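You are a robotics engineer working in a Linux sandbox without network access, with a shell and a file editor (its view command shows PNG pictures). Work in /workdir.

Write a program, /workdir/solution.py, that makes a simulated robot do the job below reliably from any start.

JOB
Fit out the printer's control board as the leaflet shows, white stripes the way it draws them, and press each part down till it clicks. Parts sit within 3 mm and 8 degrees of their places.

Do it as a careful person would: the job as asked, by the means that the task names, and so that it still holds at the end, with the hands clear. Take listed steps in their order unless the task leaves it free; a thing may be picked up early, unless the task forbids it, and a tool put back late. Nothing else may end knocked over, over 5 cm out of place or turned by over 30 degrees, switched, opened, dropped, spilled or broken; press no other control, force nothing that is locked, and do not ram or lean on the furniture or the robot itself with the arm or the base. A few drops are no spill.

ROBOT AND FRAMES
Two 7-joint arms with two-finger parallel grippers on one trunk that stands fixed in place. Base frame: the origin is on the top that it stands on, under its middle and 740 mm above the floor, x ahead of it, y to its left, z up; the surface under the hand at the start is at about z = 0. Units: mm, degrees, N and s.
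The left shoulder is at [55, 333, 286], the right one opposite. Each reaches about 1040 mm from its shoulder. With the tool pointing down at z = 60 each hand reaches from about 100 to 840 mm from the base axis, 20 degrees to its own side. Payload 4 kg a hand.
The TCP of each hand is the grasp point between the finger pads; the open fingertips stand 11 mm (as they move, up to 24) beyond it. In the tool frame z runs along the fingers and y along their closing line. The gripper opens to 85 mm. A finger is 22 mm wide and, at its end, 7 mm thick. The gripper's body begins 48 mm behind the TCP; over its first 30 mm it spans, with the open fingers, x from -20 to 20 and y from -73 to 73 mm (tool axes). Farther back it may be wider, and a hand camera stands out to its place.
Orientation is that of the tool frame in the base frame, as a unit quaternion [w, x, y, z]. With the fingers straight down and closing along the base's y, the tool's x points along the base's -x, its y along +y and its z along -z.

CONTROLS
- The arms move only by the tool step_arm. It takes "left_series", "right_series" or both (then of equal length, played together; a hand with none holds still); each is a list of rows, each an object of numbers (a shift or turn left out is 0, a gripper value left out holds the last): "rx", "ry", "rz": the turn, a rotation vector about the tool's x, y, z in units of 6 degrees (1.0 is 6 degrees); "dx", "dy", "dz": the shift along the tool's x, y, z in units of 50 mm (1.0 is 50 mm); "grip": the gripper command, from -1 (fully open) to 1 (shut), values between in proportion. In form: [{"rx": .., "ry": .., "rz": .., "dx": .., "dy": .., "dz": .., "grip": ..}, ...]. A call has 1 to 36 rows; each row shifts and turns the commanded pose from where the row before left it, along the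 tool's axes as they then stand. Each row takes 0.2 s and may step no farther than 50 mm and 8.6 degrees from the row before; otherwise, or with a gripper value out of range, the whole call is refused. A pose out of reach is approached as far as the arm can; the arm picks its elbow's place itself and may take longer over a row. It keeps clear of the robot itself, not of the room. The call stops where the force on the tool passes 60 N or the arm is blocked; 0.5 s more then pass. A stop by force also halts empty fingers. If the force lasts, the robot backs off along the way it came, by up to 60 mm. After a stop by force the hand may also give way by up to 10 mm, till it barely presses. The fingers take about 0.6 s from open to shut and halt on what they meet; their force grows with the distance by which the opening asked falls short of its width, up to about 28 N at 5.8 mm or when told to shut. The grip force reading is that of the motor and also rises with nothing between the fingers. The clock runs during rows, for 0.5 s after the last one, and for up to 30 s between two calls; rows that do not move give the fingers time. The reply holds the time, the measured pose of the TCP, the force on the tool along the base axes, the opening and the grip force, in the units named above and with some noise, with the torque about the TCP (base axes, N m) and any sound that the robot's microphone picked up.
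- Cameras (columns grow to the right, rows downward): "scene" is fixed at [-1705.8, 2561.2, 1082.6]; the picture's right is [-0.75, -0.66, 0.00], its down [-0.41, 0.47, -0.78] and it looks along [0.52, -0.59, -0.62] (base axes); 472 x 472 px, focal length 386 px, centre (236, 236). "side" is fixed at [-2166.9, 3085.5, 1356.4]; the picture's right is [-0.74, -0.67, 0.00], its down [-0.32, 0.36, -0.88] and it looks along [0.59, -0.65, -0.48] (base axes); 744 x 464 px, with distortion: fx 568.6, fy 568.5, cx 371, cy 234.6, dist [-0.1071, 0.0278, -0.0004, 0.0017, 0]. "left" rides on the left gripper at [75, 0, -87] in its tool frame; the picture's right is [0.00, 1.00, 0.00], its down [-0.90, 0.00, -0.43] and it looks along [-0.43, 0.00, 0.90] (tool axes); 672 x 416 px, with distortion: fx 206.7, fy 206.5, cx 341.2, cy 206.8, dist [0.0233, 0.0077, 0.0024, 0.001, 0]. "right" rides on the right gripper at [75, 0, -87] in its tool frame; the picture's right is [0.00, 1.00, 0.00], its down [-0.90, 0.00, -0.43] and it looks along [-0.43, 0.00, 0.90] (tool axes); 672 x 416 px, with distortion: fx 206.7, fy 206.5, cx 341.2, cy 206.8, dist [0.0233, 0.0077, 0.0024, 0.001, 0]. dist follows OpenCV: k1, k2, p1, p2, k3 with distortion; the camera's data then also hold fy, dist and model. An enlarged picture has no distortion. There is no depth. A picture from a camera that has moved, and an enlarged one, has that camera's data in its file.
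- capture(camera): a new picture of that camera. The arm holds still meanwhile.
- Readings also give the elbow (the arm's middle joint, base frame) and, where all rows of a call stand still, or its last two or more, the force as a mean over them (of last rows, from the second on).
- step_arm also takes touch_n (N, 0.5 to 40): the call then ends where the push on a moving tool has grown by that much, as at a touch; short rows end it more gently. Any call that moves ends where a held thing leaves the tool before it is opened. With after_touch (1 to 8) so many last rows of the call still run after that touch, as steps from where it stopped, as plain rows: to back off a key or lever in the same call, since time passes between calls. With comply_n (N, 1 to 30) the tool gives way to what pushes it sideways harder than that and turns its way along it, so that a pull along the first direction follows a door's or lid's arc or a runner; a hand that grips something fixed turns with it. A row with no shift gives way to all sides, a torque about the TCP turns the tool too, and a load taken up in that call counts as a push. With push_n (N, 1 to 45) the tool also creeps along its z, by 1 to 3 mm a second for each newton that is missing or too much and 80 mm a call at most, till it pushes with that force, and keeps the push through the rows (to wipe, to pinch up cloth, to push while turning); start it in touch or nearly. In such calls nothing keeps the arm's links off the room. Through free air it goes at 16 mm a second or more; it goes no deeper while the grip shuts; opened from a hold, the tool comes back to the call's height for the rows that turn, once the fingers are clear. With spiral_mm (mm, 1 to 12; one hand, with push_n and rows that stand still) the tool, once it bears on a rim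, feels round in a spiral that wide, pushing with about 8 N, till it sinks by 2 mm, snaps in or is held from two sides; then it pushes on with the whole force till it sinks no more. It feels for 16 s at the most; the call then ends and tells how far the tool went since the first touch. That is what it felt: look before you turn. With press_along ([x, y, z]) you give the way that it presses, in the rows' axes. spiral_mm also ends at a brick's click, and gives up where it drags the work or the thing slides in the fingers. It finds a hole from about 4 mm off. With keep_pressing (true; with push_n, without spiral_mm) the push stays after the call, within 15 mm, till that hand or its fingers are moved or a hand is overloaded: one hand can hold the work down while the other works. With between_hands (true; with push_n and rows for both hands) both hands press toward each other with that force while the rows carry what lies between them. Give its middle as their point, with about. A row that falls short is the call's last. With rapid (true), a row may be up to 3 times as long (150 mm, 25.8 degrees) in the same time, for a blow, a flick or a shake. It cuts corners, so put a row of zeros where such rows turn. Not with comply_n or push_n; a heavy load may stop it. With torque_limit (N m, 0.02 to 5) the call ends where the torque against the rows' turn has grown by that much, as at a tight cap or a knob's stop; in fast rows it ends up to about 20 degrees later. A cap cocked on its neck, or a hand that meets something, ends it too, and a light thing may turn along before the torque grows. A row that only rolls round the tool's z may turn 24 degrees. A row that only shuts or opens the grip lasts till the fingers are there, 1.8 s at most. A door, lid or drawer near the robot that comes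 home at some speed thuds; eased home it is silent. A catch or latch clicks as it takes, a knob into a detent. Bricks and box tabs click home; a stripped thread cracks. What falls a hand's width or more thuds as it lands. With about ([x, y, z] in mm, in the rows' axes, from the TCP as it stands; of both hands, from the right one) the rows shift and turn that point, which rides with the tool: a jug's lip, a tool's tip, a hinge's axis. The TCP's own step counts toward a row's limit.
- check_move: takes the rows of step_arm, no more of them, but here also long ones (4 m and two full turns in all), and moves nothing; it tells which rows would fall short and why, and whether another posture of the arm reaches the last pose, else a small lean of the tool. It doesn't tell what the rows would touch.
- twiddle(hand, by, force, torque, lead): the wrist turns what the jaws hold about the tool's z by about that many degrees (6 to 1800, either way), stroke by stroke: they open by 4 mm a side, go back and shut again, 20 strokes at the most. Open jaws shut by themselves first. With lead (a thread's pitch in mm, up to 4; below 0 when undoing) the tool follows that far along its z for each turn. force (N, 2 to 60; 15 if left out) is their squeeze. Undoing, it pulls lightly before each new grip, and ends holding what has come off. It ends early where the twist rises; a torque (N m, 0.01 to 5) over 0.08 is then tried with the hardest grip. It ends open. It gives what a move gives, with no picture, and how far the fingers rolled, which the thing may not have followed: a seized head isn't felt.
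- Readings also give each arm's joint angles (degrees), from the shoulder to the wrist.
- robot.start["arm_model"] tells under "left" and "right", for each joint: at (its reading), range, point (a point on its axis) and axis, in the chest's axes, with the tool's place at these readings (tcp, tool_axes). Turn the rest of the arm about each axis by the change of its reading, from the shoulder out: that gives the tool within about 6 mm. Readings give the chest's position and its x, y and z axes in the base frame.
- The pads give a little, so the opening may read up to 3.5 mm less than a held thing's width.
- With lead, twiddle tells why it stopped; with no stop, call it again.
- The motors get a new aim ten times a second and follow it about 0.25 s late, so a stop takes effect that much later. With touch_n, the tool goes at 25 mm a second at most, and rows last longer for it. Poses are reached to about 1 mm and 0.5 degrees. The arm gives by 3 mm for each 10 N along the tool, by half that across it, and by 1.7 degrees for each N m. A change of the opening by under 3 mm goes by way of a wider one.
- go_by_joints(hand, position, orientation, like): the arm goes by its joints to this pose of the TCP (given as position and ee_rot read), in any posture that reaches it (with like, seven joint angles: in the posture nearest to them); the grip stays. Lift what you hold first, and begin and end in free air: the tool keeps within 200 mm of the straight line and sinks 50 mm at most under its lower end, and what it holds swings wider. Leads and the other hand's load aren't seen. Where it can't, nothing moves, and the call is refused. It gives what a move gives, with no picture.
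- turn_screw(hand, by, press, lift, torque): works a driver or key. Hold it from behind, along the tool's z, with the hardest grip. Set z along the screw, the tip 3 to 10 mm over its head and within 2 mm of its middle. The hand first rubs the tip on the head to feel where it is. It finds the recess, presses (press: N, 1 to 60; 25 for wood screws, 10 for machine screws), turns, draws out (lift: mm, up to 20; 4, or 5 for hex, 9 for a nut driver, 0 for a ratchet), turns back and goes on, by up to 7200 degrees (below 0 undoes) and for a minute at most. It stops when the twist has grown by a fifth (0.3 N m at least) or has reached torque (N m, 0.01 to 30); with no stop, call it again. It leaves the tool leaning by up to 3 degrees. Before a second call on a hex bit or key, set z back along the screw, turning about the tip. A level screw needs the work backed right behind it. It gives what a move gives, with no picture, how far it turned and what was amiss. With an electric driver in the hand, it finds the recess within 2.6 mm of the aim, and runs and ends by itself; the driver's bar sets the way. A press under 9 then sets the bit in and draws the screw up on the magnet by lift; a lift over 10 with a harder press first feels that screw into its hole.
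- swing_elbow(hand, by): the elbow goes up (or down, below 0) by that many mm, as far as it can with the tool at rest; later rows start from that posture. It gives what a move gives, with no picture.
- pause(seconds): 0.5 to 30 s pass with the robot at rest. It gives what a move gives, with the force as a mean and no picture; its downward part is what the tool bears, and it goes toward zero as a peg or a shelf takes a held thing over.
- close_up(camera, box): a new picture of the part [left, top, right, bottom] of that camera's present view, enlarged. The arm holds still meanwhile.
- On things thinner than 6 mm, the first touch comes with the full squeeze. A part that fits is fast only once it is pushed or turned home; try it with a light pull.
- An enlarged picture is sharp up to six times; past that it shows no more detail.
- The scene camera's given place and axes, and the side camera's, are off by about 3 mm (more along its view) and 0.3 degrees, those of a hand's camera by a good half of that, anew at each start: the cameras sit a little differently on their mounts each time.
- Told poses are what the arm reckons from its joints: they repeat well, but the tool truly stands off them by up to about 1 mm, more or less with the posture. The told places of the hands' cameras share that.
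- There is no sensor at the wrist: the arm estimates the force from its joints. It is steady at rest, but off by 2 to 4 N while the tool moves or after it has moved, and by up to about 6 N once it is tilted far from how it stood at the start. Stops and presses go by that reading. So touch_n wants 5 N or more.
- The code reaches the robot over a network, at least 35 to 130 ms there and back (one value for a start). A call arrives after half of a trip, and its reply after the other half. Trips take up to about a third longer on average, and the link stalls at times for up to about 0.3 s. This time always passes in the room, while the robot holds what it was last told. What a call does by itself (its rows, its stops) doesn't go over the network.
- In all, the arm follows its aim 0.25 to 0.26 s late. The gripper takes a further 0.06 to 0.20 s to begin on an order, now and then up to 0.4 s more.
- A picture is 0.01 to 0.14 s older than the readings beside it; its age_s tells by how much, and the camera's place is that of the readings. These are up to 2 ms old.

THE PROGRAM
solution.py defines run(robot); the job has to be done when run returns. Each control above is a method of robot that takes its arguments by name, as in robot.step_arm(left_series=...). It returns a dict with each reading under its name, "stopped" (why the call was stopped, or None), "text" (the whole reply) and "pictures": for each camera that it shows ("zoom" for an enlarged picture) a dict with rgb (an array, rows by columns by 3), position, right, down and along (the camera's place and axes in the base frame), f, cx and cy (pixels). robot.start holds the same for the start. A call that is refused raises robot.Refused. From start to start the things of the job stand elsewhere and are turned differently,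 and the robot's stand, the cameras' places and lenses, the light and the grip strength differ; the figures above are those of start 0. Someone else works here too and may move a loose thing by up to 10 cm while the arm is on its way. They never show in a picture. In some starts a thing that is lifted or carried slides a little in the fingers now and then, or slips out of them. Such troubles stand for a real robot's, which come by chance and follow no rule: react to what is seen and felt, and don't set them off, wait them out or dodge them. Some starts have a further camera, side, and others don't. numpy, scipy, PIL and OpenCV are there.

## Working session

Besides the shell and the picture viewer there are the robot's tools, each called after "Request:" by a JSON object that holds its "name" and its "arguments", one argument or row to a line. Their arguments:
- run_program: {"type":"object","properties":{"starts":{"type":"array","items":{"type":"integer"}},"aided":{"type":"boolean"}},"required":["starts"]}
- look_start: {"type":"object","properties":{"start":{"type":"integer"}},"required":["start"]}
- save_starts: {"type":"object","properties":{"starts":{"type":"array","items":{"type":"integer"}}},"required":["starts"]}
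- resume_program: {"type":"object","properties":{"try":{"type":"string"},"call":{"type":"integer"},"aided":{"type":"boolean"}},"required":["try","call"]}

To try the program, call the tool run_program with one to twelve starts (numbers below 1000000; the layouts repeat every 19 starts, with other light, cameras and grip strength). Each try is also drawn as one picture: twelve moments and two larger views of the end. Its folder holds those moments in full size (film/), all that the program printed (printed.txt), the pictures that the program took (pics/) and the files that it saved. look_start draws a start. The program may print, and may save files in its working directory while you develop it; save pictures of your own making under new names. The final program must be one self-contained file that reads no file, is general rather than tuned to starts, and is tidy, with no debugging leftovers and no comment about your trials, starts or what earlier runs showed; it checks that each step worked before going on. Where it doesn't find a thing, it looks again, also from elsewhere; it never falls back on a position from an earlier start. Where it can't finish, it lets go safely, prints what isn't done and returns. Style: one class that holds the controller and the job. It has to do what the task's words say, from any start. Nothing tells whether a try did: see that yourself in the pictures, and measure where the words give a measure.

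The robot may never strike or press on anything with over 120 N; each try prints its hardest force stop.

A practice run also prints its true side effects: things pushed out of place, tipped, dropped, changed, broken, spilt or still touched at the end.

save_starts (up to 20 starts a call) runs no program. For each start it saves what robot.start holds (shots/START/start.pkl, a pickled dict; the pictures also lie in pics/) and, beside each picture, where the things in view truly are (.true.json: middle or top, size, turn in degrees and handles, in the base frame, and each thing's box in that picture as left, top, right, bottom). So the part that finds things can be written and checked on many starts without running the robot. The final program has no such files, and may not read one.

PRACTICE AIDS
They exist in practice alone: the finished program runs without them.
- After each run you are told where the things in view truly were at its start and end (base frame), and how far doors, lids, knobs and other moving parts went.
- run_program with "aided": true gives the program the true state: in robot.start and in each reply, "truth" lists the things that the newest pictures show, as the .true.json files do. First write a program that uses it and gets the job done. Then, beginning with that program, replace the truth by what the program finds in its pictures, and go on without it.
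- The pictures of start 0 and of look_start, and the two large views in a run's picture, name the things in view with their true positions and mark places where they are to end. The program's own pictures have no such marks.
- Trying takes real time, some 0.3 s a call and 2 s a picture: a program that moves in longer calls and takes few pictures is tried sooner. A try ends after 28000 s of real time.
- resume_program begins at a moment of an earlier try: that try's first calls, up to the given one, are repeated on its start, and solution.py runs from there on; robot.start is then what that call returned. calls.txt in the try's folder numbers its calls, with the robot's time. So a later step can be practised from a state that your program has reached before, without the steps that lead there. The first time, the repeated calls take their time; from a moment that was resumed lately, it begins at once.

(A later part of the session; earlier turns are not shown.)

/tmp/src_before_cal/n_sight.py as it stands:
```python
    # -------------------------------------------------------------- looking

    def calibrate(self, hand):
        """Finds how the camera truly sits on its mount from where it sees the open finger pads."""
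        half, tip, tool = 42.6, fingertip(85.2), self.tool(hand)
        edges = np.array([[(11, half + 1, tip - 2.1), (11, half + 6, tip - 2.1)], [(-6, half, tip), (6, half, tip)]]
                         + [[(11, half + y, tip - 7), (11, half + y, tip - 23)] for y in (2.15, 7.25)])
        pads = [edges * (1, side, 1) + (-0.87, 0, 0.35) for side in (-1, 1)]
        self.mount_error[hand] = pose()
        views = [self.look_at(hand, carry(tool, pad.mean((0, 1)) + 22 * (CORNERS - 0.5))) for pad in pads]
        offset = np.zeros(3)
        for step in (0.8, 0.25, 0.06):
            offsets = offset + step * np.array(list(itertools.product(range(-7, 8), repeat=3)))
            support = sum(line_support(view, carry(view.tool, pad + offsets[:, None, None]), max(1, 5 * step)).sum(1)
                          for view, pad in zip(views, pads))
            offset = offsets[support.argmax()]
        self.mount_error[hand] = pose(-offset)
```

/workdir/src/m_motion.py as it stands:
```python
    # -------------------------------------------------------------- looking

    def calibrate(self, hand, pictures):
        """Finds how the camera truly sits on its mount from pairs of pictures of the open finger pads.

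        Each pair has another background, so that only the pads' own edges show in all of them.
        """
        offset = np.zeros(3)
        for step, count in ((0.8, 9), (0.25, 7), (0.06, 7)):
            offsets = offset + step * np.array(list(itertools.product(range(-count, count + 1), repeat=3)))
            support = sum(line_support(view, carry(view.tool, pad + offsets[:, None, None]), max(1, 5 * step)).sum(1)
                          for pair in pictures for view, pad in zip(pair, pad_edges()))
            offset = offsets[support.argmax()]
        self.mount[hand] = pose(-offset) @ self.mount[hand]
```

```bash
cd /workdir; cat src/q_hands.py src/r_job.py
```

```text
    # -------------------------------------------------------------- checking from close by

    def view_of(self, hand, part, frame):
        """A close picture of where a part should be."""
        looks = part.kind.looks
        return self.explain(self.look_at(hand, carry(frame, looks.middle + (looks.size + 14) * (CORNERS - 0.5))), [part])

    def sight(self, hand, part, frame, reach=2.5):
        """Fits the pose of a part that lies within reach of a pose to a new picture. Gives the pose and how firm the fit is."""
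        kind, view = part.kind, self.view_of(hand, part, frame)
        occluders, answers = view.occluders + self.scenery(), []

        def answer(start, flat):
            if flat and apart(start, laid_flat(kind, start))[1] > 12:
                return
            start = self.settle(kind, laid_flat(kind, start), view.pose[:3, 3], 4) if flat else start
            result = refine([view], kind.looks, start, (2, 2, 0.3, 0.2, 0.2, 5) if flat else (2, 2, 2, 5, 5, 5),
                            np.geomspace(reach, 0.4, 5), occluders)[0]
            answers.append(Record(frame=result if flat else self.settle(kind, result, view.pose[:3, 3], 5, True), flat=flat,
                                  firm=firmness(view, kind.looks, result, occluders),
                                  colours=paint_match(view, kind.looks, result, part.colour)[0]))

        answer(frame, True)
        if not answers or answers[0].firm < 0.8:
            answer(frame, False)
            answer(answers[-1].frame, True)
        best = max(answers, key=lambda one: one.firm + 0.12 * one.flat)
        stripe = stripe_turn(view, kind, best.frame)
        if stripe is not None and apart(stripe, pose())[1] > 1:
            answer(best.frame @ stripe, best.flat)
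            best = answers[-1]
        best.stripe_seen = stripe is not None
        return best

    def read_stripe(self, part):
        """Looks at a part's top to see which way its stripe lies."""
        hand = self.go_and_see(carry(part.frame, part.kind.looks.middle), [], 90, part.frame[:3, 2])
        seen = hand and self.sight(hand, part, part.frame)
        if seen and seen.firm > 0.5:
            part.frame, part.stripe_seen = seen.frame, seen.stripe_seen

    def look_again(self, part):
        """Forgets where a part lay, and looks for it at that place."""
        hint = Record(part=part, frame=part.frame, sure=True)
        self.lost_at, part.frame = carry(part.frame, part.kind.looks.middle), None
        self.examine(self.lost_at, [part], [hint])

    def still_held(self, hand):
        """Tells whether the fingers still hold something, and takes the part for lost if they don't."""
        load = self.held[hand]
        if load and self.gap(hand) < 0.3 * load.gap:
            self.lost_at = self.places[cell_of(carry(self.tool(hand) @ load.hold, load.part.kind.looks.middle))]
            self.held[hand], self.dropped = None, True
        return self.held[hand] is not None

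    def check_hold(self, hand):
        """Sees how the held part sits in the fingers. Tells whether it is the part and the hold that were reckoned with."""
        if not self.still_held(hand):
            return False
        load = self.held[hand]
        part, kind, before = load.part, load.part.kind, load.hold
        view = self.view_of(hand, part, self.tool(hand) @ before)
        hold, load.firm = fit_in_fingers(view, kind, part.colour, load.taken)
        load.known = load.firm > 0.4
        if not load.known:
            return False
        shown = max((other for other in self.parts if other.kind is kind and not other.fitted),
                    key=lambda other: own_colour(view, kind.looks, view.tool @ hold, other.colour) + 0.25 * (other is part))
        if shown is not part:
            part.frame, shown.frame, load.part = shown.frame, None, shown
            part.stripe_seen, shown.stripe_seen = shown.stripe_seen, part.stripe_seen
        stripe = stripe_turn(view, kind, view.tool @ hold)
        load.hold, shown.stripe_seen = (hold, shown.stripe_seen) if stripe is None else (hold @ stripe, True)
        if apart(load.taken, load.hold)[0] > 1 or apart(load.taken, load.hold)[1] > 1:
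            load.taken = load.hold
        distance, turned = apart(before, load.hold)
        return shown is part and distance < 4 and turned < 8

    def check_board(self, hand, point, size):
        """Fits the board's pose to a picture of the patch round a point. Tells whether the board is still there."""
        fitted = [part for part in self.parts if part.fitted]
        view = self.explain(self.look_at(hand, point + size * (CORNERS - 0.5) * (1, 1, 0)), fitted)
        frame, support = refine([view], self.board_model(), self.board, (2, 2, 0.5, 0.1, 0.1, 0.7), (3, 2, 1.5, 1, 0.6), view.occluders)
        if support > 0.4:
            self.place_board(pose(frame[:3, 3], aligning(frame[:3, 2], Z) @ frame[:3, :3]))
        return support > 0.4

    def find_board(self, hand):
        """Looks for the board from higher up, after it has been moved."""
        for _ in range(2):
            self.slide(hand, self.backed_off(self.aim[hand], 70))
            column, row = project(self.camera(hand, self.tool(hand)), self.board[:3, 3]).clip((210, 130), (462, 286))
            view = self.explain(self.zoom(hand, (column - 210, row - 130, column + 210, row + 130)))
            frame = self.find_flat([view], self.board_model())
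            if frame is not None:
                self.place_board(frame)
                return True
        return False

    # -------------------------------------------------------------- picking up and setting down

    def in_the_way(self, part):
        """A loose neighbour that has to be taken away before the fingers can get at a part, or None."""
        if not part.stuck or np.isfinite(self.reach_costs(part, part.frame)).any():
            return None
        loose = [(apart(part.frame, other.frame)[0], other) for other in self.parts
                 if other is not part and other.frame is not None and not other.fitted]
        for distance, other in sorted(loose, key=lambda one: one[0]):
            if (distance < 55 + other.kind.solid.size.max() / 2 and np.isfinite(self.reach_costs(other, other.frame)).any()
                    and (part.stuck > 3 or np.isfinite(self.reach_costs(part, part.frame, other)).any())):
                return other
        return None

    def pick(self, part):
        """Takes a part up in a hold that leads on to its seat."""
        if not part.stripe_seen and part.frame[2, 2] > -0.2:
            self.read_stripe(part)
        move = self.plan(part, self.reach_costs(part, part.frame), part.frame[:3, 3])
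        if move is None:
            if part.stuck:
                self.nudge(part)
                part.shunned = 0.0
            part.stuck += 1
            self.look_again(part)
            return
        hand, grasp, width = move.hand, part.kind.grasps.tools[move.grasp], part.kind.grasps.widths[move.grasp]
        planned, hover = part.frame, self.backed_off(part.frame @ grasp, HOVER)
        self.use(hand)
        self.set_gap(hand, width + PLAY)
        if not self.travel(hand, hover):
            self.shun(part, hand, grasp)
            return
        for distance, pace, reach in ((18, 10, 2.5), (0, 3, 1.2)):
            seen = self.sight(hand, part, part.frame, reach)
            part.stripe_seen |= seen.stripe_seen
            gone = seen.firm < (0.4 if seen.colours > 0.3 else 0.58)
            part.frame = part.frame if gone else seen.frame
            off, turned = apart(planned, part.frame)
            if gone or off > 4 or turned > 8:
                self.slide(hand, hover)
                if gone:
                    self.look_again(part)
                return
            target = self.backed_off(part.frame @ grasp, distance)
            above = lowest(target, fingertip_corners(width)) - lowest(part.frame, part.kind.solid.corners)
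            if not self.slide(hand, shifted(target, -(above + 0.7) * (above < 1.2) * Z), pace, touch_n=8):
                break
        if apart(part.frame @ grasp, self.tool(hand))[0] < 3 and self.take(hand, part, grasp, width):
            return
        self.slide(hand, self.backed_off(self.aim[hand], HOVER), 10)
        self.shun(part, hand, grasp)
        self.look_again(part)

    def take(self, hand, part, grasp, width):
        """Shuts the fingers on a part and lifts it. Tells whether they met it."""
        self.set_gap(hand, 0)
        if not -4.5 < self.gap(hand) - width < 2.5:
            self.set_gap(hand, width + PLAY)
            return False
        hold = squeezed(inverse(self.tool(hand)) @ part.frame, carry(grasp, (0, 0, fingertip(width) - 5)))
        self.held[hand] = Record(part=part, hold=hold, taken=hold, width=width, gap=self.gap(hand), origin=part.frame,
                                 known=True, firm=1.0, misses=0)
        part.frame, part.merit = None, 1.0
        if self.slide(hand, shifted(self.aim[hand], 8 * Z), 4):
            self.slide(hand, self.backed_off(self.aim[hand], HOVER - 8), 10)
        self.check_hold(hand)
        return True

    def let_go(self, hand):
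        """Takes the push off a part that has been set down, opens the fingers and draws them out."""
        load, here = self.held[hand], self.tool(hand)
        load.part.frame = here @ load.hold
        self.slide(hand, shifted(here, (self.aim[hand][:3, 3] - here[:3, 3]).clip(-0.8, 0.8)), 2)
        self.set_gap(hand, load.width + PLAY)
        self.held[hand] = None
        self.slide(hand, self.backed_off(self.aim[hand], 12), 4)
        self.slide(hand, self.backed_off(self.aim[hand], HOVER - 12), 12)

    def set_down(self, hand, frame):
        """Sets the held part down on the bench at a pose, and sees how it has come to rest."""
        load = self.held[hand]
        part, known = load.part, load.known
        if not self.travel(hand, self.backed_off(frame @ inverse(load.hold), HOVER)):
            self.shun(part, hand, inverse(load.hold))
            load.misses += 1
            return
        if known and not self.check_hold(hand):
            return
        target = frame @ inverse(load.hold)
        if self.slide(hand, shifted(target, (6 if known else 25) * Z), 10):
            self.slide(hand, shifted(target, -(1.5 if known else 15) * Z), 1.5, touch_n=6)
        if self.still_held(hand):
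            self.let_go(hand)
            seen = self.sight(hand, part, frame)
            part.frame, part.staged, part.stripe_seen = seen.frame, part.staged + 1, part.stripe_seen or seen.stripe_seen
            if seen.firm < 0.6 or not known:
                self.look_again(part)

    def put_aside(self, hand):
        """Sets the held part down at a free place, lying as it lay before."""
        load = self.held[hand]
        rest = laid_flat(load.part.kind, load.origin)
        places = [shifted(rest, spot - (*rest[:2, 3], lowest(rest, load.part.kind.solid.corners)))
                  for spot in self.free_spots(load.part, self.tool(hand)[:3, 3])[:6]] + [load.origin]
        self.set_down(hand, places[load.misses % len(places)])

    # -------------------------------------------------------------- fitting

    def deliver(self, hand):
        """Brings the held part to its seat or, where this hold doesn't serve, to the bench."""
        load, here = self.held[hand], self.tool(hand)[:3, 3]
        part, tools, held = load.part, load.part.kind.grasps.tools, inverse(load.hold)
        unlike = np.linalg.norm(tools[:, :3, 3] - held[:3, 3], axis=1) + 25 * np.linalg.norm(tools[:, :3, :3] - held[:3, :3], axis=(1, 2))
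        unlike -= unlike.min()
        first = np.where(np.outer([one == hand for one in HANDS], unlike < 2), unlike, np.inf)
        move = self.plan(part, first, here, seat=load.misses < 2) if load.known and load.misses < 5 else None
        if move is None:
            self.put_aside(hand)
        elif move.stage is not None:
            self.set_down(hand, move.stage)
        else:
            self.insert(hand, move.turned)

    def insert(self, hand, turned):
        """Lines the held part up over its seat by sight, presses it down till it clicks, and lets it go."""
        load = self.held[hand]
        part, entry = load.part, load.part.kind.entry

        def over_seat(height):
            return shifted(self.board @ part.seat @ turned @ inverse(load.hold), height * Z)

        hover = self.backed_off(over_seat(entry + 6), HOVER - 10)
        if not self.travel(hand, hover):
            if self.still_held(hand):
                self.shun(part, hand, inverse(load.hold))
                load.misses += 1
            return
        if not self.check_board(hand, self.board[:3, 3] + PCB_TOP * Z, 200):
            load.misses += not self.find_board(hand)
            return
        if not self.check_hold(hand):
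            return
        if not part.stripe_seen:
            self.shun(part, hand, inverse(load.hold))
        ready = (part.stripe_seen and self.slide(hand, over_seat(entry + 5), 10, touch_n=10) and self.check_hold(hand)
                 and self.check_board(hand, carry(self.board, part.seat[:3, 3]), 110 + 0.5 * part.kind.body.size[0])
                 and self.slide(hand, over_seat(entry + 2), 2))
        clicked = ready and self.press_in(hand, over_seat(0), entry)
        if not self.still_held(hand):
            return
        x, y, height = (self.tool(hand) - over_seat(0))[:3, 3]
        if clicked or ready and height < entry - 1.5 and math.hypot(x, y) < 2.5:
            self.let_go(hand)
            part.turned = turned
            self.check_seat(hand, part, clicked)
        else:
            load.misses += 1
            if self.slide(hand, shifted(self.tool(hand), max(1, entry + 5 - height) * Z), 4):
                self.slide(hand, hover)

    def press_in(self, hand, seated, entry):
        """Presses the held part down, and feels round for the way in if it doesn't go. Tells whether it clicked."""
        self.sounds.clear()
        for depth in (entry - 7, min(entry - 11, -4), -8):
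            if not self.slide(hand, shifted(seated, depth * Z), 2) or 'snap' in self.sounds or self.force(hand)[2] > 14:
                break
        if 'snap' not in self.sounds and self.still_held(hand):
            self.slide(hand, self.tool(hand), 4)
            self.state = self.heed(self.robot.step_arm(
                **{hand + '_series': [{'dz': 0.0}] * 3}, push_n=22, spiral_mm=2.5, press_along=(-self.tool(hand)[2, :3]).tolist()))
            self.aim[hand] = self.tool(hand)
        return self.sounds[-1:] == ['snap']

    # -------------------------------------------------------------- working with the fingertips

    def bring_tips(self, tools, gaps, costs):
        """Brings the fingers to near the best of some tool poses. Gives the hand and that pose, or None twice."""
        some, obstacles, choices = np.flatnonzero(np.isfinite(costs)), self.obstacles(), []
        for hand in HANDS if len(some) else ():
            total = costs[some] + self.arm_costs(hand, tools[some], obstacles) + (hand != self.working)
            choices += [(cost + apart(tools[k], self.tool(hand))[1] / 180, hand, k) for k, cost in zip(some, total) if np.isfinite(cost)]
        for _, hand, k in sorted(choices)[:3]:
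            self.use(hand)
            self.set_gap(hand, gaps[k])
            if self.travel(hand, self.backed_off(tools[k], HOVER - 10)):
                self.slide(hand, self.backed_off(tools[k], 10), 10, touch_n=10)
                return hand, tools[k]
        return None, None

    def tips_away(self, hand):
        self.slide(hand, self.backed_off(self.tool(hand), 10), 4)
        self.slide(hand, self.backed_off(self.aim[hand], HOVER - 10))

    def pushers(self, part, heading, length):
        """Tool poses at which a fingertip stands just behind a part to push it along a heading, with openings and costs."""
        axes, heights = turn(Z, heading), carry(part.frame, part.kind.solid.corners)[:, 2]
        middle, way = carry(part.frame, part.kind.body.middle) * (1, 1, 0), axes[:, 0]
        steps, found = np.arange(0, part.kind.solid.size.max() / 2 + 30), []
        for gap, sides in ((0, (-7, 7)), (60, (30, 37)), (60, (-30, -37))):
            tip, tools, costs = np.array([(x * PAD_WIDTH / 2, y, fingertip(gap)) for x in (-1, 1) for y in sides]), [], []
            for yaw, ahead, aside, high, offset in itertools.product(range(0, 360, 90), *[(-30, 0, 30)] * 2, (0, 1), range(-8, 9, 4)):
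                rotation = axes @ turn(Y, ahead) @ turn(X, aside) @ turn(Z, yaw) @ DOWN
                corners = tip @ rotation.T
                foot = corners[corners[:, 2] < corners[:, 2].min() + 0.1].mean(0)
                height = heights.max() - 3 if high else heights.min() + 1.8
                tools.append(pose(middle + offset * axes[:, 1] + height * Z - foot, rotation))
                costs.append(high + abs(offset) / 4 + abs(aside) / 20 + (yaw % 180 == 0) * (0.5 + gap / 100))
            room = np.array([clearance(self.hand_bodies(pose(-step * way) @ tools, gap), solids(part.kind.solid, part.frame, 0.0), 3.0)
                             for step in steps])
            found += [(shifted(tool, -steps[first] * way), gap, cost + (np.inf if bite < 1.5 else max(0, 3 - bite)))
                      for tool, first, bite, cost in zip(tools, (room > 2.2).argmax(0), -room.min(0), costs) if first]
        tools, gaps, costs = (np.array(column) for column in zip(*found))
        costs += self.finger_costs(tools, gaps, self.obstacles(), 0)
        for some in np.linspace(0, length + 2, 4)[1:]:
            costs += self.finger_costs(pose(some * way) @ tools, gaps, self.obstacles(without=[part]), 0) / 3
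        return tools, gaps, costs

    def nudge(self, part):
        """Pushes a part that the fingers can't get round to a freer place."""
        solid, obstacles, choices = part.kind.solid, self.obstacles(without=[part]), []
        rest, here = laid_flat(part.kind, part.frame), carry(part.frame, solid.middle)
        rest[2, 3] += lowest(part.frame, solid.corners) - lowest(rest, solid.corners)
        for heading in range(0, 360, 30):
            shifts = np.array([pose(step * turn(Z, heading)[:, 0]) for step in range(0, 31, 3)])
            room = clearance(solids(solid, shifts @ shifted(part.frame, 2.5 * Z), 0.0), obstacles)
            free = np.argmin(np.append(room >= min(0, room[0] - 0.3), False)) - 1
            in_vain = sum(tried == heading and np.linalg.norm(here - place) < 4 for place, tried in part.pushes)
            for k in {min(free, 5), free} - {0, 1}:
                cost = min((self.reach_costs(part, shifts[k] @ rest) + part.kind.grasps.costs).min(), 20) + 10 * in_vain
                choices.append((cost - 0.2 * k + 0.3 * part.stuck * self.random.normal(), heading, 3 * k))
        for _, heading, length in sorted(choices):
            (hand, tool), way = self.bring_tips(*self.pushers(part, heading, length)), turn(Z, heading)[:, 0]
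            if hand:
                part.pushes.append((here, heading))
                if self.slide(hand, tool, 3, touch_n=8):
                    self.slide(hand, shifted(tool, (length + 2) * way), 3, touch_n=10)
                    part.frame = shifted(part.frame, ((self.tool(hand) - tool)[:3, 3] @ way - 2) * way)
                    self.slide(hand, shifted(self.aim[hand], -2 * way), 3)
                self.tips_away(hand)
                self.set_gap(hand, 40)
                return

    def press_home(self, part):
        """Presses a part that stands in its seat down with the shut fingertips. Tells whether it clicked."""
        top = carry(part.frame, part.kind.solid.high[:, 2].max() * Z)
        axes = [self.board[:3, :3] @ turn(Z, yaw) @ DOWN @ turn(Y, lean) for yaw in range(0, 360, 30) for lean in range(-45, 46, 15)]
        tools = np.array([pose(top - rotation @ (-np.sign(rotation[2, 0].round(3)) * PAD_WIDTH / 2, 0, fingertip(0)), rotation)
                          for rotation in axes])
        shut = np.zeros(len(tools))
        hand, tool = self.bring_tips(tools, shut, 4 * self.finger_costs(pose(-4 * Z) @ tools, shut, self.obstacles(without=[part]), 0))
        if hand is None:
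            return False
        self.sounds.clear()
        self.slide(hand, shifted(tool, 3 * Z), 3)
        for depth in (7, 11, 15, 19):
            if not self.slide(hand, shifted(tool, -depth * Z), 2) or 'snap' in self.sounds or self.force(hand)[2] > 30:
                break
        self.tips_away(hand)
        return self.sounds[-1:] == ['snap']

    def check_seat(self, hand, part, clicked):
        """Sees whether a part that has been let go sits in its place, and presses it home if it hasn't just clicked."""
        seat, looks = self.board @ part.seat @ part.turned, part.kind.looks
        clicked, before, part.fitted = clicked and self.sounds[-1:] != ['pop'], part.fitted, False
        view = self.view_of(hand, part, seat)
        occluders = view.occluders + self.scenery()
        frames = [refine([view], looks, shifted(seat, height * Z), (1, 1, 1, 2, 2, 2), (1.5, 1, 0.6, 0.4), occluders)[0]
                  for height in (0, 2, 4)[:1 if clicked else 3]]
        part.frame = max(frames, key=lambda frame: firmness(view, looks, frame, occluders))
        offset, firm = part.frame[:3, 3] - seat[:3, 3], firmness(view, looks, part.frame, occluders)
        in_place = np.linalg.norm(offset[:2]) < 2 and apart(seat, part.frame)[1] < 7 and firm > (0.25 if clicked else 0.5)
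        if in_place and (clicked or self.press_home(part) or before):
            part.fitted, part.frame = True, seat
        elif firm < 0.5:
            self.look_again(part)

    # -------------------------------------------------------------- the job

    def fit(self, part):
        """Gets one part into its seat, whatever state it is found in. Tells whether that worked."""
        surveys = self.surveys
        for _ in range(50):
            if part.fitted or part.stuck > 10 or self.surveys > surveys + 3 and part.frame is None and not self.held[self.working]:
                break
            self.leniency = 0.04 + 0.02 * (self.surveys - surveys)
            if self.still_held(self.working):
                self.deliver(self.working)
            elif part.frame is None or self.board is None:
                self.find(part)
            else:
                self.pick(self.in_the_way(part) or part)
        return part.fitted

    def find(self, part):
        """Looks for a part where it was dropped, and else over the whole bench."""
        dropped, self.dropped = self.dropped, False
        if dropped:
            self.set_gap(self.working, 40)
        if not (dropped and self.examine(self.lost_at, [part])):
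            self.survey()

    def review(self):
        """After something was heard to come loose: looks at each fitted part that isn't covered, and presses it down again."""
        self.loosened = False
        for part in [part for part in self.parts if part.fitted]:
            point = carry(part.frame, part.kind.solid.high[:, 2].max() * Z)
            covered = any(cast(other.kind.solid, carry(inverse(other.frame), point), Z[None])[0][0] < 60
                          for other in self.parts if other.fitted and other is not part)
            hand = None if covered else self.go_and_see(point, [], 70 + part.kind.looks.size.max())
            if hand and self.check_board(hand, point, 200):
                self.check_seat(hand, part, False)

    def work(self):
        """Takes the leaflet's steps in their order, as far as they succeed."""
        for hand in HANDS:
            x, y, _ = self.tool(hand)[:3, 3]
            self.slide(hand, pose((min(x, 420), y, 360), DOWN), 40)
        self.survey()
        for _ in range(2 * len(self.parts)):
            waiting = [part for part in self.parts if not part.fitted]
            if not waiting or not self.fit(waiting[0]):
                break
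            if self.loosened:
                self.review()

    def clear_up(self):
        """Puts down what is still held, and takes both hands out of the way."""
        for hand in HANDS:
            for _ in range(5):
                if self.still_held(hand):
                    self.put_aside(hand)
        for hand in HANDS:
            self.park(hand)
```

```bash
cd /workdir; cp /tmp/src_before_cal/*.py src/; wc -l src/m_motion.py; sed -i "16s#open('src/m_motion.py'#open('src/n_sight.py'#" /tmp/e.py; grep -n "open('src" /tmp/e.py; python3 /tmp/e.py; grep -n mount_error src/*.py dev/t4.py dev/t_lib.py dev/od.py | head; dev/build.sh t_lib.py t4.py; mkdir -p bak; cp -r src bak/src_2345; cat src/m_motion.py
```

```text
303 src/m_motion.py
2:s=open('src/n_sight.py').read(); i=s.index('    def calibrate(self, hand):')
16:open('src/n_sight.py','w').write(s)
BUILT

# ------------------------------------------------------------------ the controller and the job

HANDS = ('left', 'right')
OTHER = {'left': 'right', 'right': 'left'}
SIDE = {'left': 1, 'right': -1}
WIDE_OPEN = 85.0
MOST_LEAN = 68.0
HOVER = 45.0
STAGE_COST = 3.0
PLAIN = 0.72
SURVEY_STATIONS = {'left': ((720, 90), (380, 90), (700, -90), (400, -90)),
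                   'right': ((-380, -90), (-60, -90), (-420, 90), (-100, 90))}
SURVEY_SHIFTS = ((390, 0), (340, 60), (420, -50))
JOINT_SWEEPS = np.array([1, 1, 0.7, 0.7, 0.4, 0.5, 0.2])
HAND_MARGINS = {'pad': 0.0, 'finger': 2.0, 'palm': 6.0, 'hand': 6.0}


def fixture(boxes, margin, frame=None):
    return Record(shape=model(boxes or [box('', 1, 1, -2, -1)]), frame=pose() if frame is None else frame, margin=margin)


class BoardFitter:
    """Finds the parts, brings each into a hold that suits its place, and presses it home."""

    def __init__(self, robot):
        self.robot = robot
        self.state = robot.start
        self.arms = {hand: read_arm(robot.start, hand) for hand in HANDS}
        self.aim = {hand: self.tool(hand) for hand in HANDS}
        self.lens = {hand: self.view_from(robot.start['pictures'][hand]) for hand in HANDS}
        self.mount = {hand: inverse(self.tool(hand)) @ self.lens[hand].pose for hand in HANDS}
        self.held = {hand: None for hand in HANDS}
        self.random = np.random.default_rng(0)
        self.board, self.dropped, self.loosened = None, False, False
        self.parts = [Record(name=f'{colour} {name}', colour=colour, kind=KINDS[name], kind_name=name, step=step,
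                             seat=pose(seat), frame=None, not_at=[], pushes=[], sure=True, merit=1.0, fitted=False, turned=pose(),
                             stripe_seen='white' not in KINDS[name].looks.paints, shunned=0.0, staged=0, stuck=0)
                      for step, entries in enumerate(STEPS) for colour, name, seat in entries]
        for one in KINDS.values():
            one.grasps, one.rests, one.templates = grasps(one), rests(one.solid), templates(one.looks)
        self.anchors, self.trays, self.sounds, self.surveys, self.leniency = {}, [], [], 0, 0.0
        self.ground = np.ones((len(PLAN_Y), len(PLAN_X)), bool)
        self.litter = ~self.ground
        self.bare = self.blobs = self.places = self.lost_at = self.working = None
        self.fixtures = {
            'bench': fixture([box('', 3000, 3000, -50, 0)], -0.5),
            'columns': fixture([box('', 90, 90, 0, 335, *arm.shoulder[:2]) for arm in self.arms.values()], 10.0),
            'mast': fixture([box('', 110, 110, 0, 900, 0)], 10.0),
            'beyond': fixture([box('', 3000, 400, 0, 2000, 0, y) for y in (PLAN_Y[0] - 180, PLAN_Y[-1] + 200)]
                              + [box('', 400, 3000, 0, 2000, -450)], 0.0),
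            'unseen': fixture([box('', 900, 3000, 0, 110, 550), box('', 500, 3000, 0, 280, 800)], 10.0)}

    # -------------------------------------------------------------- readings

    def heed(self, reply):
        """Notes the sounds that a reply tells of."""
        for line in reply['text'].splitlines():
            self.sounds += [sound for sound in ('snap', 'pop') if line.startswith('heard') and sound in line]
            self.loosened |= line.startswith('heard') and 'pop' in line
        return reply

    def tool(self, hand):
        w, x, y, z = self.state[hand + '_ee_rot']
        return pose(self.state[hand + '_position'], Rotation.from_quat((x, y, z, w)).as_matrix())

    def joints(self, hand):
        return np.array(self.state[hand + '_joint angles'], float)

    def gap(self, hand):
        return self.state[hand + '_finger_gap']

    def force(self, hand):
        return np.array(self.state[hand + '_contact_force'], float)

    @staticmethod
    def view_from(picture):
        axes = Rotation.from_matrix(np.transpose([picture['right'], picture['down'], picture['along']])).as_matrix()
        return Record(rgb=np.array(picture['rgb'], np.uint8), pose=pose(picture['position'], axes),
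                      fx=picture['f'], fy=picture.get('fy', picture['f']),
                      cx=picture['cx'] - 0.5, cy=picture['cy'] - 0.5, dist=picture.get('dist'))

    def camera(self, hand, tool):
        """The whole view that a hand's camera has at a tool pose."""
        return Record(**{**vars(self.lens[hand]), 'pose': tool @ self.mount[hand]})

    def zoom(self, hand, window):
        """An enlarged picture of a part of the camera's view."""
        reply = self.heed(self.robot.close_up(camera=hand, box=[int(round(edge)) for edge in window]))
        view = self.view_from(reply['pictures']['zoom'])
        view.tool = pose(self.state[hand + '_position'], view.pose[:3, :3] @ self.mount[hand][:3, :3].T)
        view.hand, view.gap = hand, self.gap(hand)
        view.pose = view.tool @ self.mount[hand]
        return view

    def look_at(self, hand, points):
        """The largest picture that holds all of these points."""
        camera = self.camera(hand, self.tool(hand))
        size = np.array(camera.rgb.shape[1::-1], float)
        pixels = project(camera, points)
        half = size / 2 * np.clip((np.ptp(pixels, axis=0) / size).max(), 1 / 6, 1)
        centre = np.clip((pixels.min(0) + pixels.max(0)) / 2, half, size - half)
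        return self.zoom(hand, [*(centre - half), *(centre + half)])

    # -------------------------------------------------------------- keeping clear

    def links(self, hand, angles):
        _, elbows, wrists = arm_places(self.arms[hand], angles)
        return together([rods(elbows, wrists, 42, 10), rods(0.6 * self.arms[hand].shoulder + 0.4 * elbows, elbows, 45, 10)])

    def arm_bodies(self, hand, angles, gap):
        return together([self.hand_bodies(arm_places(self.arms[hand], angles)[0], gap), self.links(hand, angles)])

    @staticmethod
    def hand_bodies(tools, gap, play=0.0):
        shape = hand_model(gap, play)
        return solids(shape, tools, [HAND_MARGINS[paint] for paint in shape.paints])

    def scenery(self):
        """The trays and the board, each with its pose."""
        return self.trays + ([] if self.board is None else [(BOARD, self.board)])

    def obstacles(self, without=(), idle=None):
        """All that stands in the way, but for some parts; with idle, also that arm as it stands."""
        groups = [solids(thing.shape, thing.frame, thing.margin) for thing in self.fixtures.values()]
        groups += [solids(shape, frame, 0.3) for shape, frame in self.scenery()]
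        for part in self.parts:
            if part.frame is not None and part not in without:
                groups.append(solids(part.kind.solid, part.frame, 0.5 if part.fitted else 1.5))
        return together(groups + [self.idle_arm(idle, self.joints(idle))] if idle else groups)

    def idle_arm(self, hand, angles):
        *arm, margins = self.arm_bodies(hand, angles, self.gap(hand))
        return *arm, margins + 25

    def parked_arm(self, hand):
        options, awkward = postures(self.arms[hand], pose(self.parking_place(hand), DOWN))
        return self.idle_arm(hand, options[0, awkward.argmin()])

    def room(self, hand, angles, obstacles):
        """The room that an arm and its load have in each of some postures."""
        bodies, load = self.arm_bodies(hand, angles, self.gap(hand)), self.held[hand]
        if load:
            bodies = together([bodies, solids(load.part.kind.solid, arm_places(self.arms[hand], angles)[0] @ load.hold, 2.0)])
        return clearance(bodies, obstacles, 14.0)

    def passable(self, hand, start, goal, obstacles):
        """Whether a joint move keeps clear of everything, allowing for tight spots at its two ends."""
        room = self.room(hand, np.linspace(start, goal, 2 + int(abs(goal - start) @ JOINT_SWEEPS / 1.5)), obstacles)
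        ramp = 0.7 * np.arange(len(room)) - 1.5
        return (room >= np.minimum(12.0, np.minimum(room[0] + ramp, room[-1] + ramp[::-1]))).all()

    def waypoints(self, hand, start, goal):
        """Postures through which a way round may lead: above and behind the straight one, and some at random."""
        arm, found = self.arms[hand], []
        for angles in np.linspace(start, goal, 5):
            tool = arm_places(arm, angles)[0][0]
            inward = unit((arm.shoulder - tool[:3, 3]) * (1, 1, 0))
            options, awkward = postures(arm, [
                pose(tool[:3, 3] + lift * Z + pull * inward, rotation) for lift in (30, 70, 140, 220, 320) for pull in (-80, 0, 80, 180)
                for rotation in (tool[:3, :3], aligning(tool[:3, 2], -Z) @ tool[:3, :3])])
            distance = np.where(np.isfinite(awkward), abs(options - angles).sum(2), np.inf)
            found += list(options[np.arange(len(options)), distance.argmin(1)][np.isfinite(distance.min(1))])
        scatter = np.linspace(start, goal, 150) + self.random.normal(size=(150, 7)) * (25, 25, 12, 25, 30, 30, 50)
        return np.vstack([*found, scatter.clip(arm.limits[:, 0] + 10, arm.limits[:, 1] - 10)])

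    def find_route(self, hand, goal):
        """Postures that lead clear of everything from the present one to goal, or None."""
        start, obstacles = self.joints(hand), self.obstacles(idle=OTHER[hand])
        if self.passable(hand, start, goal, obstacles):
            return [start, goal]
        nodes = self.waypoints(hand, start, goal)
        room = self.room(hand, nodes, obstacles)
        nodes, tight = np.vstack([start, goal, nodes[room > 8]]), np.append([0, 0], 14 - room[room > 8])
        lengths = abs(nodes[:, None] - nodes) @ JOINT_SWEEPS + 12 + 3 * (tight[:, None] + tight)
        checked = set()
        while len(checked) < 400:
            before = dijkstra(lengths, indices=1, return_predecessors=True)[1]
            if before[0] < 0:
                break
            route = [0]
            while route[-1] != 1:
                route.append(before[route[-1]])
            for a, b in [leg for leg in zip(route, route[1:]) if leg not in checked]:
                checked.add((a, b))
                if not self.passable(hand, nodes[a], nodes[b], obstacles):
                    lengths[a, b] = lengths[b, a] = 0
                    for near, far in ((a, b), (b, a)):
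                        lengths[near] += 20 * (lengths[near] > 0) * (abs(nodes - nodes[far]) @ JOINT_SWEEPS < 25)
                        lengths[:, near] = lengths[near]
                    break
            else:
                return list(nodes[route])
        return None

    def hops(self, hand, start, goal):
        """Cuts a joint move into pieces over which the tool keeps near its straight line."""
        places = arm_places(self.arms[hand], np.linspace(start, goal, 17))[0][:, :3, 3]
        stray = np.linalg.norm(places - np.linspace(places[0], places[-1], 17), axis=1).max()
        if stray < 120 and places[:, 2].min() > min(places[0, 2], places[-1, 2]) - 25:
            return [goal]
        return self.hops(hand, start, (start + goal) / 2) + self.hops(hand, (start + goal) / 2, goal)

    # -------------------------------------------------------------- moving

    def travel(self, hand, target):
        """Takes the tool through free air to a pose, in a good posture. Tells whether it got there."""
        arm = self.arms[hand]
        options, awkward = postures(arm, target)
        cost = awkward[0] + abs(options[0] - self.joints(hand)).max(1) / 120
        cost[clearance(self.arm_bodies(hand, options[0], self.gap(hand)), self.obstacles(idle=OTHER[hand])) < -1] = np.inf
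        for choice in np.argsort(cost)[:min(3, np.isfinite(cost).sum())]:
            route = self.find_route(hand, options[0, choice])
            if route is None:
                continue
            stops = [stop for a, b in zip(route, route[1:]) if abs(b - a).max() > 1 for stop in self.hops(hand, a, b)]
            tools = [arm_places(arm, stop)[0][0] for stop in stops[:-1]] + [target]
            try:
                return all(self.go_in_pieces(hand, tool, stop) for tool, stop in zip(tools, stops or [route[-1]]))
            except self.robot.Refused:
                continue
        return False

    def go(self, hand, target, like):
        x, y, z, w = Rotation.from_matrix(target[:3, :3]).as_quat().tolist()
        self.state = self.heed(self.robot.go_by_joints(hand=hand, position=target[:3, 3].tolist(),
                                                       orientation=[w, x, y, z], like=like.tolist()))
        return self.arrived(hand, target)

    def go_warily(self, hand, target, like):
        """Goes by joints; where the hand meets something, it goes back and keeps off that place from then on."""
        before, posture = self.tool(hand), self.joints(hand)
        if self.go(hand, target, like):
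            return True
        if 'force' in str(self.state['stopped']) or 'blocked' in str(self.state['stopped']):
            place = self.tool(hand)
            self.go(hand, before, posture)
            if apart(place, before)[0] > 60:
                self.fixtures[f'met {len(self.fixtures)}'] = fixture(hand_model(self.gap(hand)).boxes, 0.0, place)
        return False

    def go_in_pieces(self, hand, target, like, halvings=3):
        """Goes by joints, in two halves where the robot refuses the whole move."""
        try:
            return self.go_warily(hand, target, like)
        except self.robot.Refused:
            if not halvings:
                raise
        middle = (self.joints(hand) + like) / 2
        return (self.go_in_pieces(hand, arm_places(self.arms[hand], middle)[0][0], middle, halvings - 1)
                and self.go_in_pieces(hand, target, like, halvings - 1))

    def arrived(self, hand, target):
        """Keeps track of the pose that the arm is aiming for, and tells whether the move ran through."""
        distance, turned = apart(target, self.tool(hand))
        through = not self.state['stopped'] and distance < 4 + np.linalg.norm(self.force(hand)) and turned < 8
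        self.aim[hand] = target if through else self.tool(hand)
        return through

    def slide(self, hand, target, pace=20.0, **stops):
        """Moves the tool straight to a pose, pace mm a row. Tells whether it got there."""
        start = self.aim[hand]
        distance, turned = apart(start, target)
        count = max(1, math.ceil(distance / pace), math.ceil(turned / 6))
        spin = start[:3, :3].T @ turn_between(start, target) / count
        rows = []
        for k in range(count):
            axes = start[:3, :3] @ Rotation.from_rotvec(k * spin, degrees=True).as_matrix()
            shift = axes.T @ (target[:3, 3] - start[:3, 3]) / count
            rows.append(dict(zip(('dx', 'dy', 'dz', 'rx', 'ry', 'rz'), [*(shift / 50).tolist(), *(spin / 6).tolist()])))
        for first in range(0, count, 36):
            self.state = self.heed(self.robot.step_arm(**{hand + '_series': rows[first:first + 36]}, **stops))
            if self.state['stopped']:
                break
        return self.arrived(hand, target)

    def set_gap(self, hand, gap):
        grip = float(np.clip(1 - 2 * gap / WIDE_OPEN, -1, 1))
        self.state = self.heed(self.robot.step_arm(**{hand + '_series': [{'grip': grip}]}))

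    def parking_place(self, hand):
        return self.arms[hand].shoulder * (1, 1, 0) + (0, SIDE[hand] * 290, 330)

    def park(self, hand):
        """Takes an arm out to its own side, where the other has the bench to itself."""
        place = self.parking_place(hand)
        if np.linalg.norm(self.tool(hand)[:3, 3] - place) < 30:
            return
        targets = [pose(place, turn(Z, yaw) @ DOWN) for yaw in range(0, 360, 30)]
        options, awkward = postures(self.arms[hand], targets)
        cost = (awkward + abs(options - self.joints(hand)).sum(2) / 100).min(1)
        for _ in range(3):
            if any(self.travel(hand, targets[k]) for k in np.argsort(cost)[:3]):
                break
            self.slide(hand, self.backed_off(self.aim[hand], 60), 10, touch_n=10)

    def use(self, hand):
        """Makes way for a hand."""
        if self.working != hand:
            self.park(OTHER[hand])
            self.working = hand
```

```bash
cd /workdir; cat dev/t4.py dev/t_lib.py dev/od.py dev/o_v.py dev/o_ident.py dev/lg.sh
```

```text
def traced(name,fmt):
    fn=getattr(BoardFitter,name)
    def call(s,*a,**k):
        t0=time.time(); r=fn(s,*a,**k); m=fmt(s,r,*a,**k)
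        if m: s.log(name,m,*(['(%.0fs)'%(time.time()-t0)] if time.time()-t0>8 else []))
        return r
    setattr(Dev,name,call)
def gdesc(p,g):
    T=p.kind.grasps.tools[g]; return 'w%.0f lean%.0f c%.1f'%(p.kind.grasps.widths[g],math.degrees(math.atan2(T[2,0],-T[2,2])),p.kind.grasps.costs[g])
def dd(A,B): return '%s %s'%((B-A)[:3,3].round(1),turn_between(A,B).round(1))
def _vo(s,hand,part,frame):
    v=BoardFitter.view_of(s,hand,part,frame); v.rec.update(part=part.name,prior=frame,fit=frame,scene=s.scene(),held=s.held[hand] and s.held[hand].taken); return v
Dev.view_of=_vo
def f_sight(s,r,hand,part,frame,*a):
    s.out[-1]['fit']=r.frame; return 'd%s f%.2f c%.2f%s'%(dd(frame,r.frame),r.firm,r.colours,'' if r.stripe_seen else ' nostripe')
traced('sight',f_sight)
def _ch(s,hand):
    L=s.held[hand]; b=L and L.taken; r=BoardFitter.check_hold(s,hand)
    if s.held[hand]: s.out[-1]['fit']=s.tool(hand)@L.hold; s.log('hold',r,dd(b,L.hold),'f%.2f'%L.firm,'' if L.part.stripe_seen else 'nostripe',L.part.name if not r else '')
    return r
Dev.check_hold=_ch
traced('press_in',lambda s,r,hand,seated,e:'%s at %s %s'%(r,(s.tool(hand)-seated)[:3,3].round(1),[l[:200] for l in s.state['text'].split('\n') if 'spiral' in l or 'felt' in l]))
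traced('bring_tips',lambda s,r,t,g,c:'%s n%d %s'%(r[0],np.isfinite(c).sum(),r[0] and 'at %s z%s y%s gap %.0f'%(r[1][:3,3].round(1),r[1][:3,2],r[1][:3,1],s.gap(r[0]))))
traced('pushers',lambda s,r,p,h,l:'heading %d length %d best %.1f'%(h,l,r[2].min()))
traced('read_stripe',lambda s,r,p:'%s %s'%(p.name,p.stripe_seen))
traced('in_the_way',lambda s,r,p:r and r.name)
traced('nudge',lambda s,r,p:p.name)
traced('press_home',lambda s,r,*a:str(r))
def _cs(s,hand,part,clicked):
    n=len(s.out); BoardFitter.check_seat(s,hand,part,clicked); seat=s.board@part.seat@part.turned; F=LAST['r'][0]; s.out[n]['fit']=F
    s.log('seat',clicked,part.fitted,dd(seat,F),'f%.2f'%LAST['f'])
Dev.check_seat=_cs
_firm=firmness
def firmness(*a,**k):
    LAST['f']=r=_firm(*a,**k); return r
traced('plan',lambda s,r,part,*a,**k:'%s %s'%(part.name,r and '%s %s cost %.1f %s'%(r.hand,gdesc(part,r.grasp),r.cost,'SEAT' if r.stage is None else 'STAGE '+s.desc(part,r.stage))))
traced('travel',lambda s,r,hand,t:not r and 'FAILED %s %s z%s x%s from %s'%(hand,t[:3,3].round(),t[:3,2].round(2),t[:3,0].round(2),s.joints(hand).round()))
traced('set_gap',lambda s,r,hand,g:g==0 and 'gap %.1f force %.0f F%s'%(s.gap(hand),s.state[hand+'_finger_force'],s.force(hand)))
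traced('slide',lambda s,r,hand,t,pace=20,**k:(pace<=3 or not r) and '%s z%.1f err%s F%s %s'%(r,t[2,3],(s.tool(hand)-t)[:3,3].round(1),s.force(hand).round(),s.state['stopped'] or ''))
traced('find_board',lambda s,r,hand:'%s %s'%(r,s.board[:3,3]))
traced('survey',lambda s,r:'missing %s'%[p.name for p in s.parts if p.frame is None])
traced('look_again',lambda s,r,p:'%s %s'%(p.name,p.frame is not None))
traced('shun',lambda s,r,*a:'x') if 0 else 0
def _fit(s,p):
    s.log('=====',p.name,p.frame is not None and s.desc(p,p.frame)); r=BoardFitter.fit(s,p); s.log('FITTED' if r else 'NOT FITTED',p.name); s.save()
    if not r:
        for _ in range(5):
            if s.still_held(s.working): s.put_aside(s.working)
    if not r: s.failed.append(p.name); s.parts=[q for q in s.parts if q is not p]; s.lost.append(p)
    return True
Dev.fit=_fit
_refine=refine; LAST={}
def refine(*a,**k):
    LAST['r']=r=_refine(*a,**k); return r
def _cb(s,hand,point,size):
    B=s.board; r=BoardFitter.check_board(s,hand,point,size); F,sup=LAST['r']; s.out[-1].update(prior=B,board=F,scene=s.scene(),held=s.held[hand] and s.held[hand].hold)
    s.log('board',r,(carry(F@inverse(B),point)-point).round(1),'yaw %.2f z%.1f s%.2f'%(turn_between(B,F)[2],F[2,3],sup)); return r
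Dev.check_board=_cb
def _cal(s,hand,pictures):
    M=s.mount[hand]; one=[]
    for pair in pictures: BoardFitter.calibrate(s,hand,[pair]); one.append((s.mount[hand]-M)[:3,3].round(1).tolist()); s.mount[hand]=M
    BoardFitter.calibrate(s,hand,pictures); s.log('calibrate',hand,(s.mount[hand]-M)[:3,3],one)
    for r in s.out:
        if r['hand']==hand and r['fx']<700: r['pose']=r['tool']@s.mount[hand]
Dev.calibrate=_cal
traced('review',lambda s,r:'done')
def body(f):
    f.work(); f.clear_up(); f.log('END',f.failed); print('not fitted',f.failed)

import pickle,time,traceback
np.set_printoptions(precision=2,suppress=True,linewidth=170)
def tname(p): return {'blue processor module':'processor module','yellow relay':'bed relay','pale fan bridge':'fan bridge'}.get(p.name,p.name)
class Dev(BoardFitter):
    def __init__(s,robot):
        s.L=open('log.txt','w'); s.B=open('views.bin','wb'); s.t0=time.time(); s.out=[]; s.T={}; s.n=0; s.failed=[]; s.lost=[]
        super().__init__(robot); s.note(robot.start); s.all=list(s.parts)
        for name in ('close_up','step_arm','go_by_joints','pause'): s.wrap(name)
    def wrap(s,name):
        fn=getattr(s.robot,name)
        def call(**k):
            s.n+=1
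            try: r=fn(**k)
            except s.robot.Refused as e: s.log('   REFUSED',name,str(e)[:200]); raise
            s.note(r); heard=[l for l in r['text'].split('\n') if l.startswith('heard')]
            if heard or (r.get('stopped') and 'touch' not in str(r['stopped'])): s.log('   !',name,r.get('stopped'),heard)
            return r
        setattr(s.robot,name,call)
    def note(s,r):
        for t in r.get('truth',[]): s.T[t['name']]=t
    def log(s,*a): print('%d|%.0f|%.0f'%(s.n,s.state['time'],time.time()-s.t0),*a,file=s.L,flush=True)
    def st(s,hand,tag=''):
        r=s.state; s.log(tag,'p',s.tool(hand)[:3,3],'F',s.force(hand),'gap',s.gap(hand),r[hand+'_finger_force'],r['stopped'])
    def zoom(s,hand,window):
        v=super().zoom(hand,window); d=dict(vars(v)); b=cv2.imencode('.png',v.rgb)[1].tobytes(); d['rgb']=(s.B.tell(),len(b)); s.B.write(b); s.B.flush(); d['call']=s.n; s.out.append(d); v.rec=d; return v
    def scene(s): return dict(board=s.board,trays=s.trays,fixtures=dict(s.fixtures),anchors=dict(s.anchors),ground=s.ground,frames=[p.frame for p in s.all],fitted=[getattr(p,'turned',None) if p.fitted else None for p in s.all])
    def save(s): pickle.dump(dict(views=s.out,truth=s.T,start={k:v for k,v in s.robot.start.items() if k!='pictures'},scene=s.scene(),bare=s.bare),open('data.pkl','wb'))
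    def part(s,name): return next(p for p in s.parts if p.name==name)
    def desc(s,p,F):
        return '%s c%s up%s yaw%.0f'%(p.name,carry(F,p.kind.looks.middle).round(1),F[2,:3].round(2),math.degrees(math.atan2(F[1,0],F[0,0])))
    def identify(s,view,point,parts,hints):
        A=super().identify(view,point,parts,hints); view.rec.update(point=point,parts=[p.name for p in parts],scene=s.scene(),answers=[(a.part.name,a.frame,a.merit) for a in A])
        if not A: s.log('identify',point.round(),'nothing'); return A
        a=A[0]; o=next((b for b in A if b.part is not a.part),None); q=next((b for b in A if b.part is a.part and min(apart(a.frame@t,b.frame)[1] for t in a.part.kind.turns)>20),None)
        s.log('identify',view.hand,point.round(),s.desc(a.part,a.frame),'m %.2f s %.2f'%(a.merit,a.support),'| other',o and '%s %.2f'%(o.part.name,o.merit),'| alt',q and '%.2f'%q.merit); return A
def run(robot):
    f=Dev(robot)
    try: body(f)
    except Exception: f.log(traceback.format_exc()); print('EXC')
    finally: f.save()
exec(open('/workdir/dev/dv.py').read())
exec(open('/workdir/dev/truths.py').read())
def tname(p): return {'blue processor module':'processor module','yellow relay':'bed relay','pale fan bridge':'fan bridge'}.get(p.name,p.name)
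class Fake: Refused=Exception
_F={}
def fitter(d):
    if 'f' not in _F:
        r=Fake(); r.start=load('/workdir/runs/010_start19/survey.pkl')['start']; _F['f']=BoardFitter(r)
    f=_F['f']; f.state=d['start']; f.bare=d.get('bare'); f.blobs=~f.bare; f.places=np.stack(np.meshgrid(PLAN_X, PLAN_Y, 6.0), -1)[:, :, 0]
    if 'anchors' not in d['scene']: f.anchors={h:anchor_colours([unpack(r) for r in d['views'] if r['fx']<700 and r['hand']==h][:16]) for h in HANDS}
    return f
def setscene(f,s):
    f.board,f.trays,f.fixtures=s['board'],s['trays'],dict(s['fixtures']); f.anchors=s.get('anchors',f.anchors); f.ground=s.get('ground',f.ground)
    for p,F,t in zip(f.parts,s['frames'],s['fitted']): p.frame=F; p.fitted=t is not None; p.turned=t
def rd(run):
    path=glob.glob(f'/workdir/runs/{run}*/data.pkl')[0]; d=load(path)
    for r in d['views']:
        if isinstance(r['rgb'],tuple): r['rgb']=(path.replace('data.pkl','views.bin'),*r['rgb'])
    if run[:3]<='019':
        for s in [d['scene']]+[r['scene'] for r in d['views'] if 'scene' in r]:
            for k in ('frames','fitted'): s[k][10],s[k][11]=s[k][11],s[k][10]
    return d
def bgr(v,g=1): return np.clip(v.rgb[...,::-1]*float(g),0,255).astype(np.uint8)
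def compare(run):
    d=rd(run); f=fitter(d); setscene(f,d['scene']); T=TRUTHS[int(run.split('start')[1])%19][2]
    for p in f.parts:
        t=T[tname(p)]
        if p.frame is None: print(run,'MISSING',p.name,t['centre'],t['tilt']); continue
        e=carry(p.frame,p.kind.looks.middle)-t['centre']; tilt=angle(p.frame[:3,2],Z); yaw=(math.degrees(math.atan2(p.frame[1,0],p.frame[0,0]))-t['yaw']); sy=360/len(p.kind.turns); yaw=(yaw+sy/2)%sy-sy/2
        if np.linalg.norm(e)>3.5 or abs(tilt-t['tilt'])>5 or (t['tilt']<45 and abs(yaw)>4): print(run,p.name,t['centre'],'err',e.round(1),'tilt %.1f/%d yaw %.1f'%(tilt,t['tilt'],yaw))
# o_v.py [-u] RUN:calls ... : examine views with the best answer (and the 'usual' mask with -u)
exec(open('/workdir/dev/od.py').read())
U='-u' in sys.argv; ims=[]
for a in [a for a in sys.argv[1:] if a!='-u']:
    run,calls=a.split(':'); d=rd(run); f=fitter(d); P={p.name:p for p in f.parts}
    for r in d['views']:
        if str(r['call']) in calls.split(','):
            v=unpack(r); items=[]
            if r.get('answers'): items=[(P[r['answers'][0][0]].kind.looks,r['answers'][0][1])]
            elif 'fit' in r: items=[(P[r['part']].kind.looks,r['fit'])]
            ims.append(cv2.resize(draw(v,items,gain=1.15) if items else bgr(v,1.15),(470,291),interpolation=cv2.INTER_AREA))
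            if U:
                setscene(f,r['scene']); v=f.explain(v,[P[n] for n in r.get('parts',[r.get('part')])]); ims.append(cv2.resize(cv2.cvtColor((np.nan_to_num(v.usual,nan=.5)*255).astype(np.uint8),cv2.COLOR_GRAY2BGR),(470,291),interpolation=cv2.INTER_AREA))
mont(ims,'pics/m.png',min(len(ims),4 if U else 3),1)
exec(open('/workdir/dev/od.py').read())
import time
for a in sys.argv[1:]:
    run,calls=a.split(':'); d=rd(run); f=fitter(d); P={p.name:p for p in f.parts}
    for r in d['views']:
        if 'answers' in r and (calls=='all' or str(r['call']) in calls.split(',')):
            setscene(f,r['scene']); parts=[P[n] for n in r['parts']]
            for p in f.parts: p.last=None
            v=f.explain(unpack(r),parts); t0=time.time(); A=f.identify(v,r["point"],parts,[]); o=r['answers'][0] if r['answers'] else None
            a=A[0] if A else None
            ds=lambda n,F,m:'%s %s up%s m%.2f'%(n,carry(F,P[n].kind.looks.middle).round(1),F[2,:3].round(2),m)
            same=(a is None or a.merit<.45) and (o is None or o[2]<.45) or (a and o and a.part.name==o[0] and apart(a.frame,o[1])[0]<1 and min(apart(a.frame@t,o[1])[1] for t in a.part.kind.turns)<4 and abs(a.merit-o[2])<.05)
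            if calls!='all' or not same: print(run[-2:],r['call'],'WAS',o and ds(*o),'NOW',a and ds(a.part.name,a.frame,a.merit),'%.1fs'%(time.time()-t0),flush=True)
#!/bin/bash
# lg.sh RUN FROM TO [exclude-regex]: log lines by call number
awk -F'|' -v a=$2 -v b=$3 '$1+0>=a && $1+0<=b && /^[0-9]+\|/' /workdir/runs/$1*/log.txt | grep -Ev "${4:-^$}" | sed -E 's/^([0-9]+)\|[0-9]+\|[0-9]+ /\1 /; s/  +/ /g; s/\[ /[/g; s/ \]/]/g; s/\.( |\])/\1/g; s/ motor driver/D/g; s/ heat sink/S/g; s/ terminal plug/P/g; s/blue processor module/CPU/g; s/-0( |\])/0\1/g' | cut -c1-${W:-130}
```

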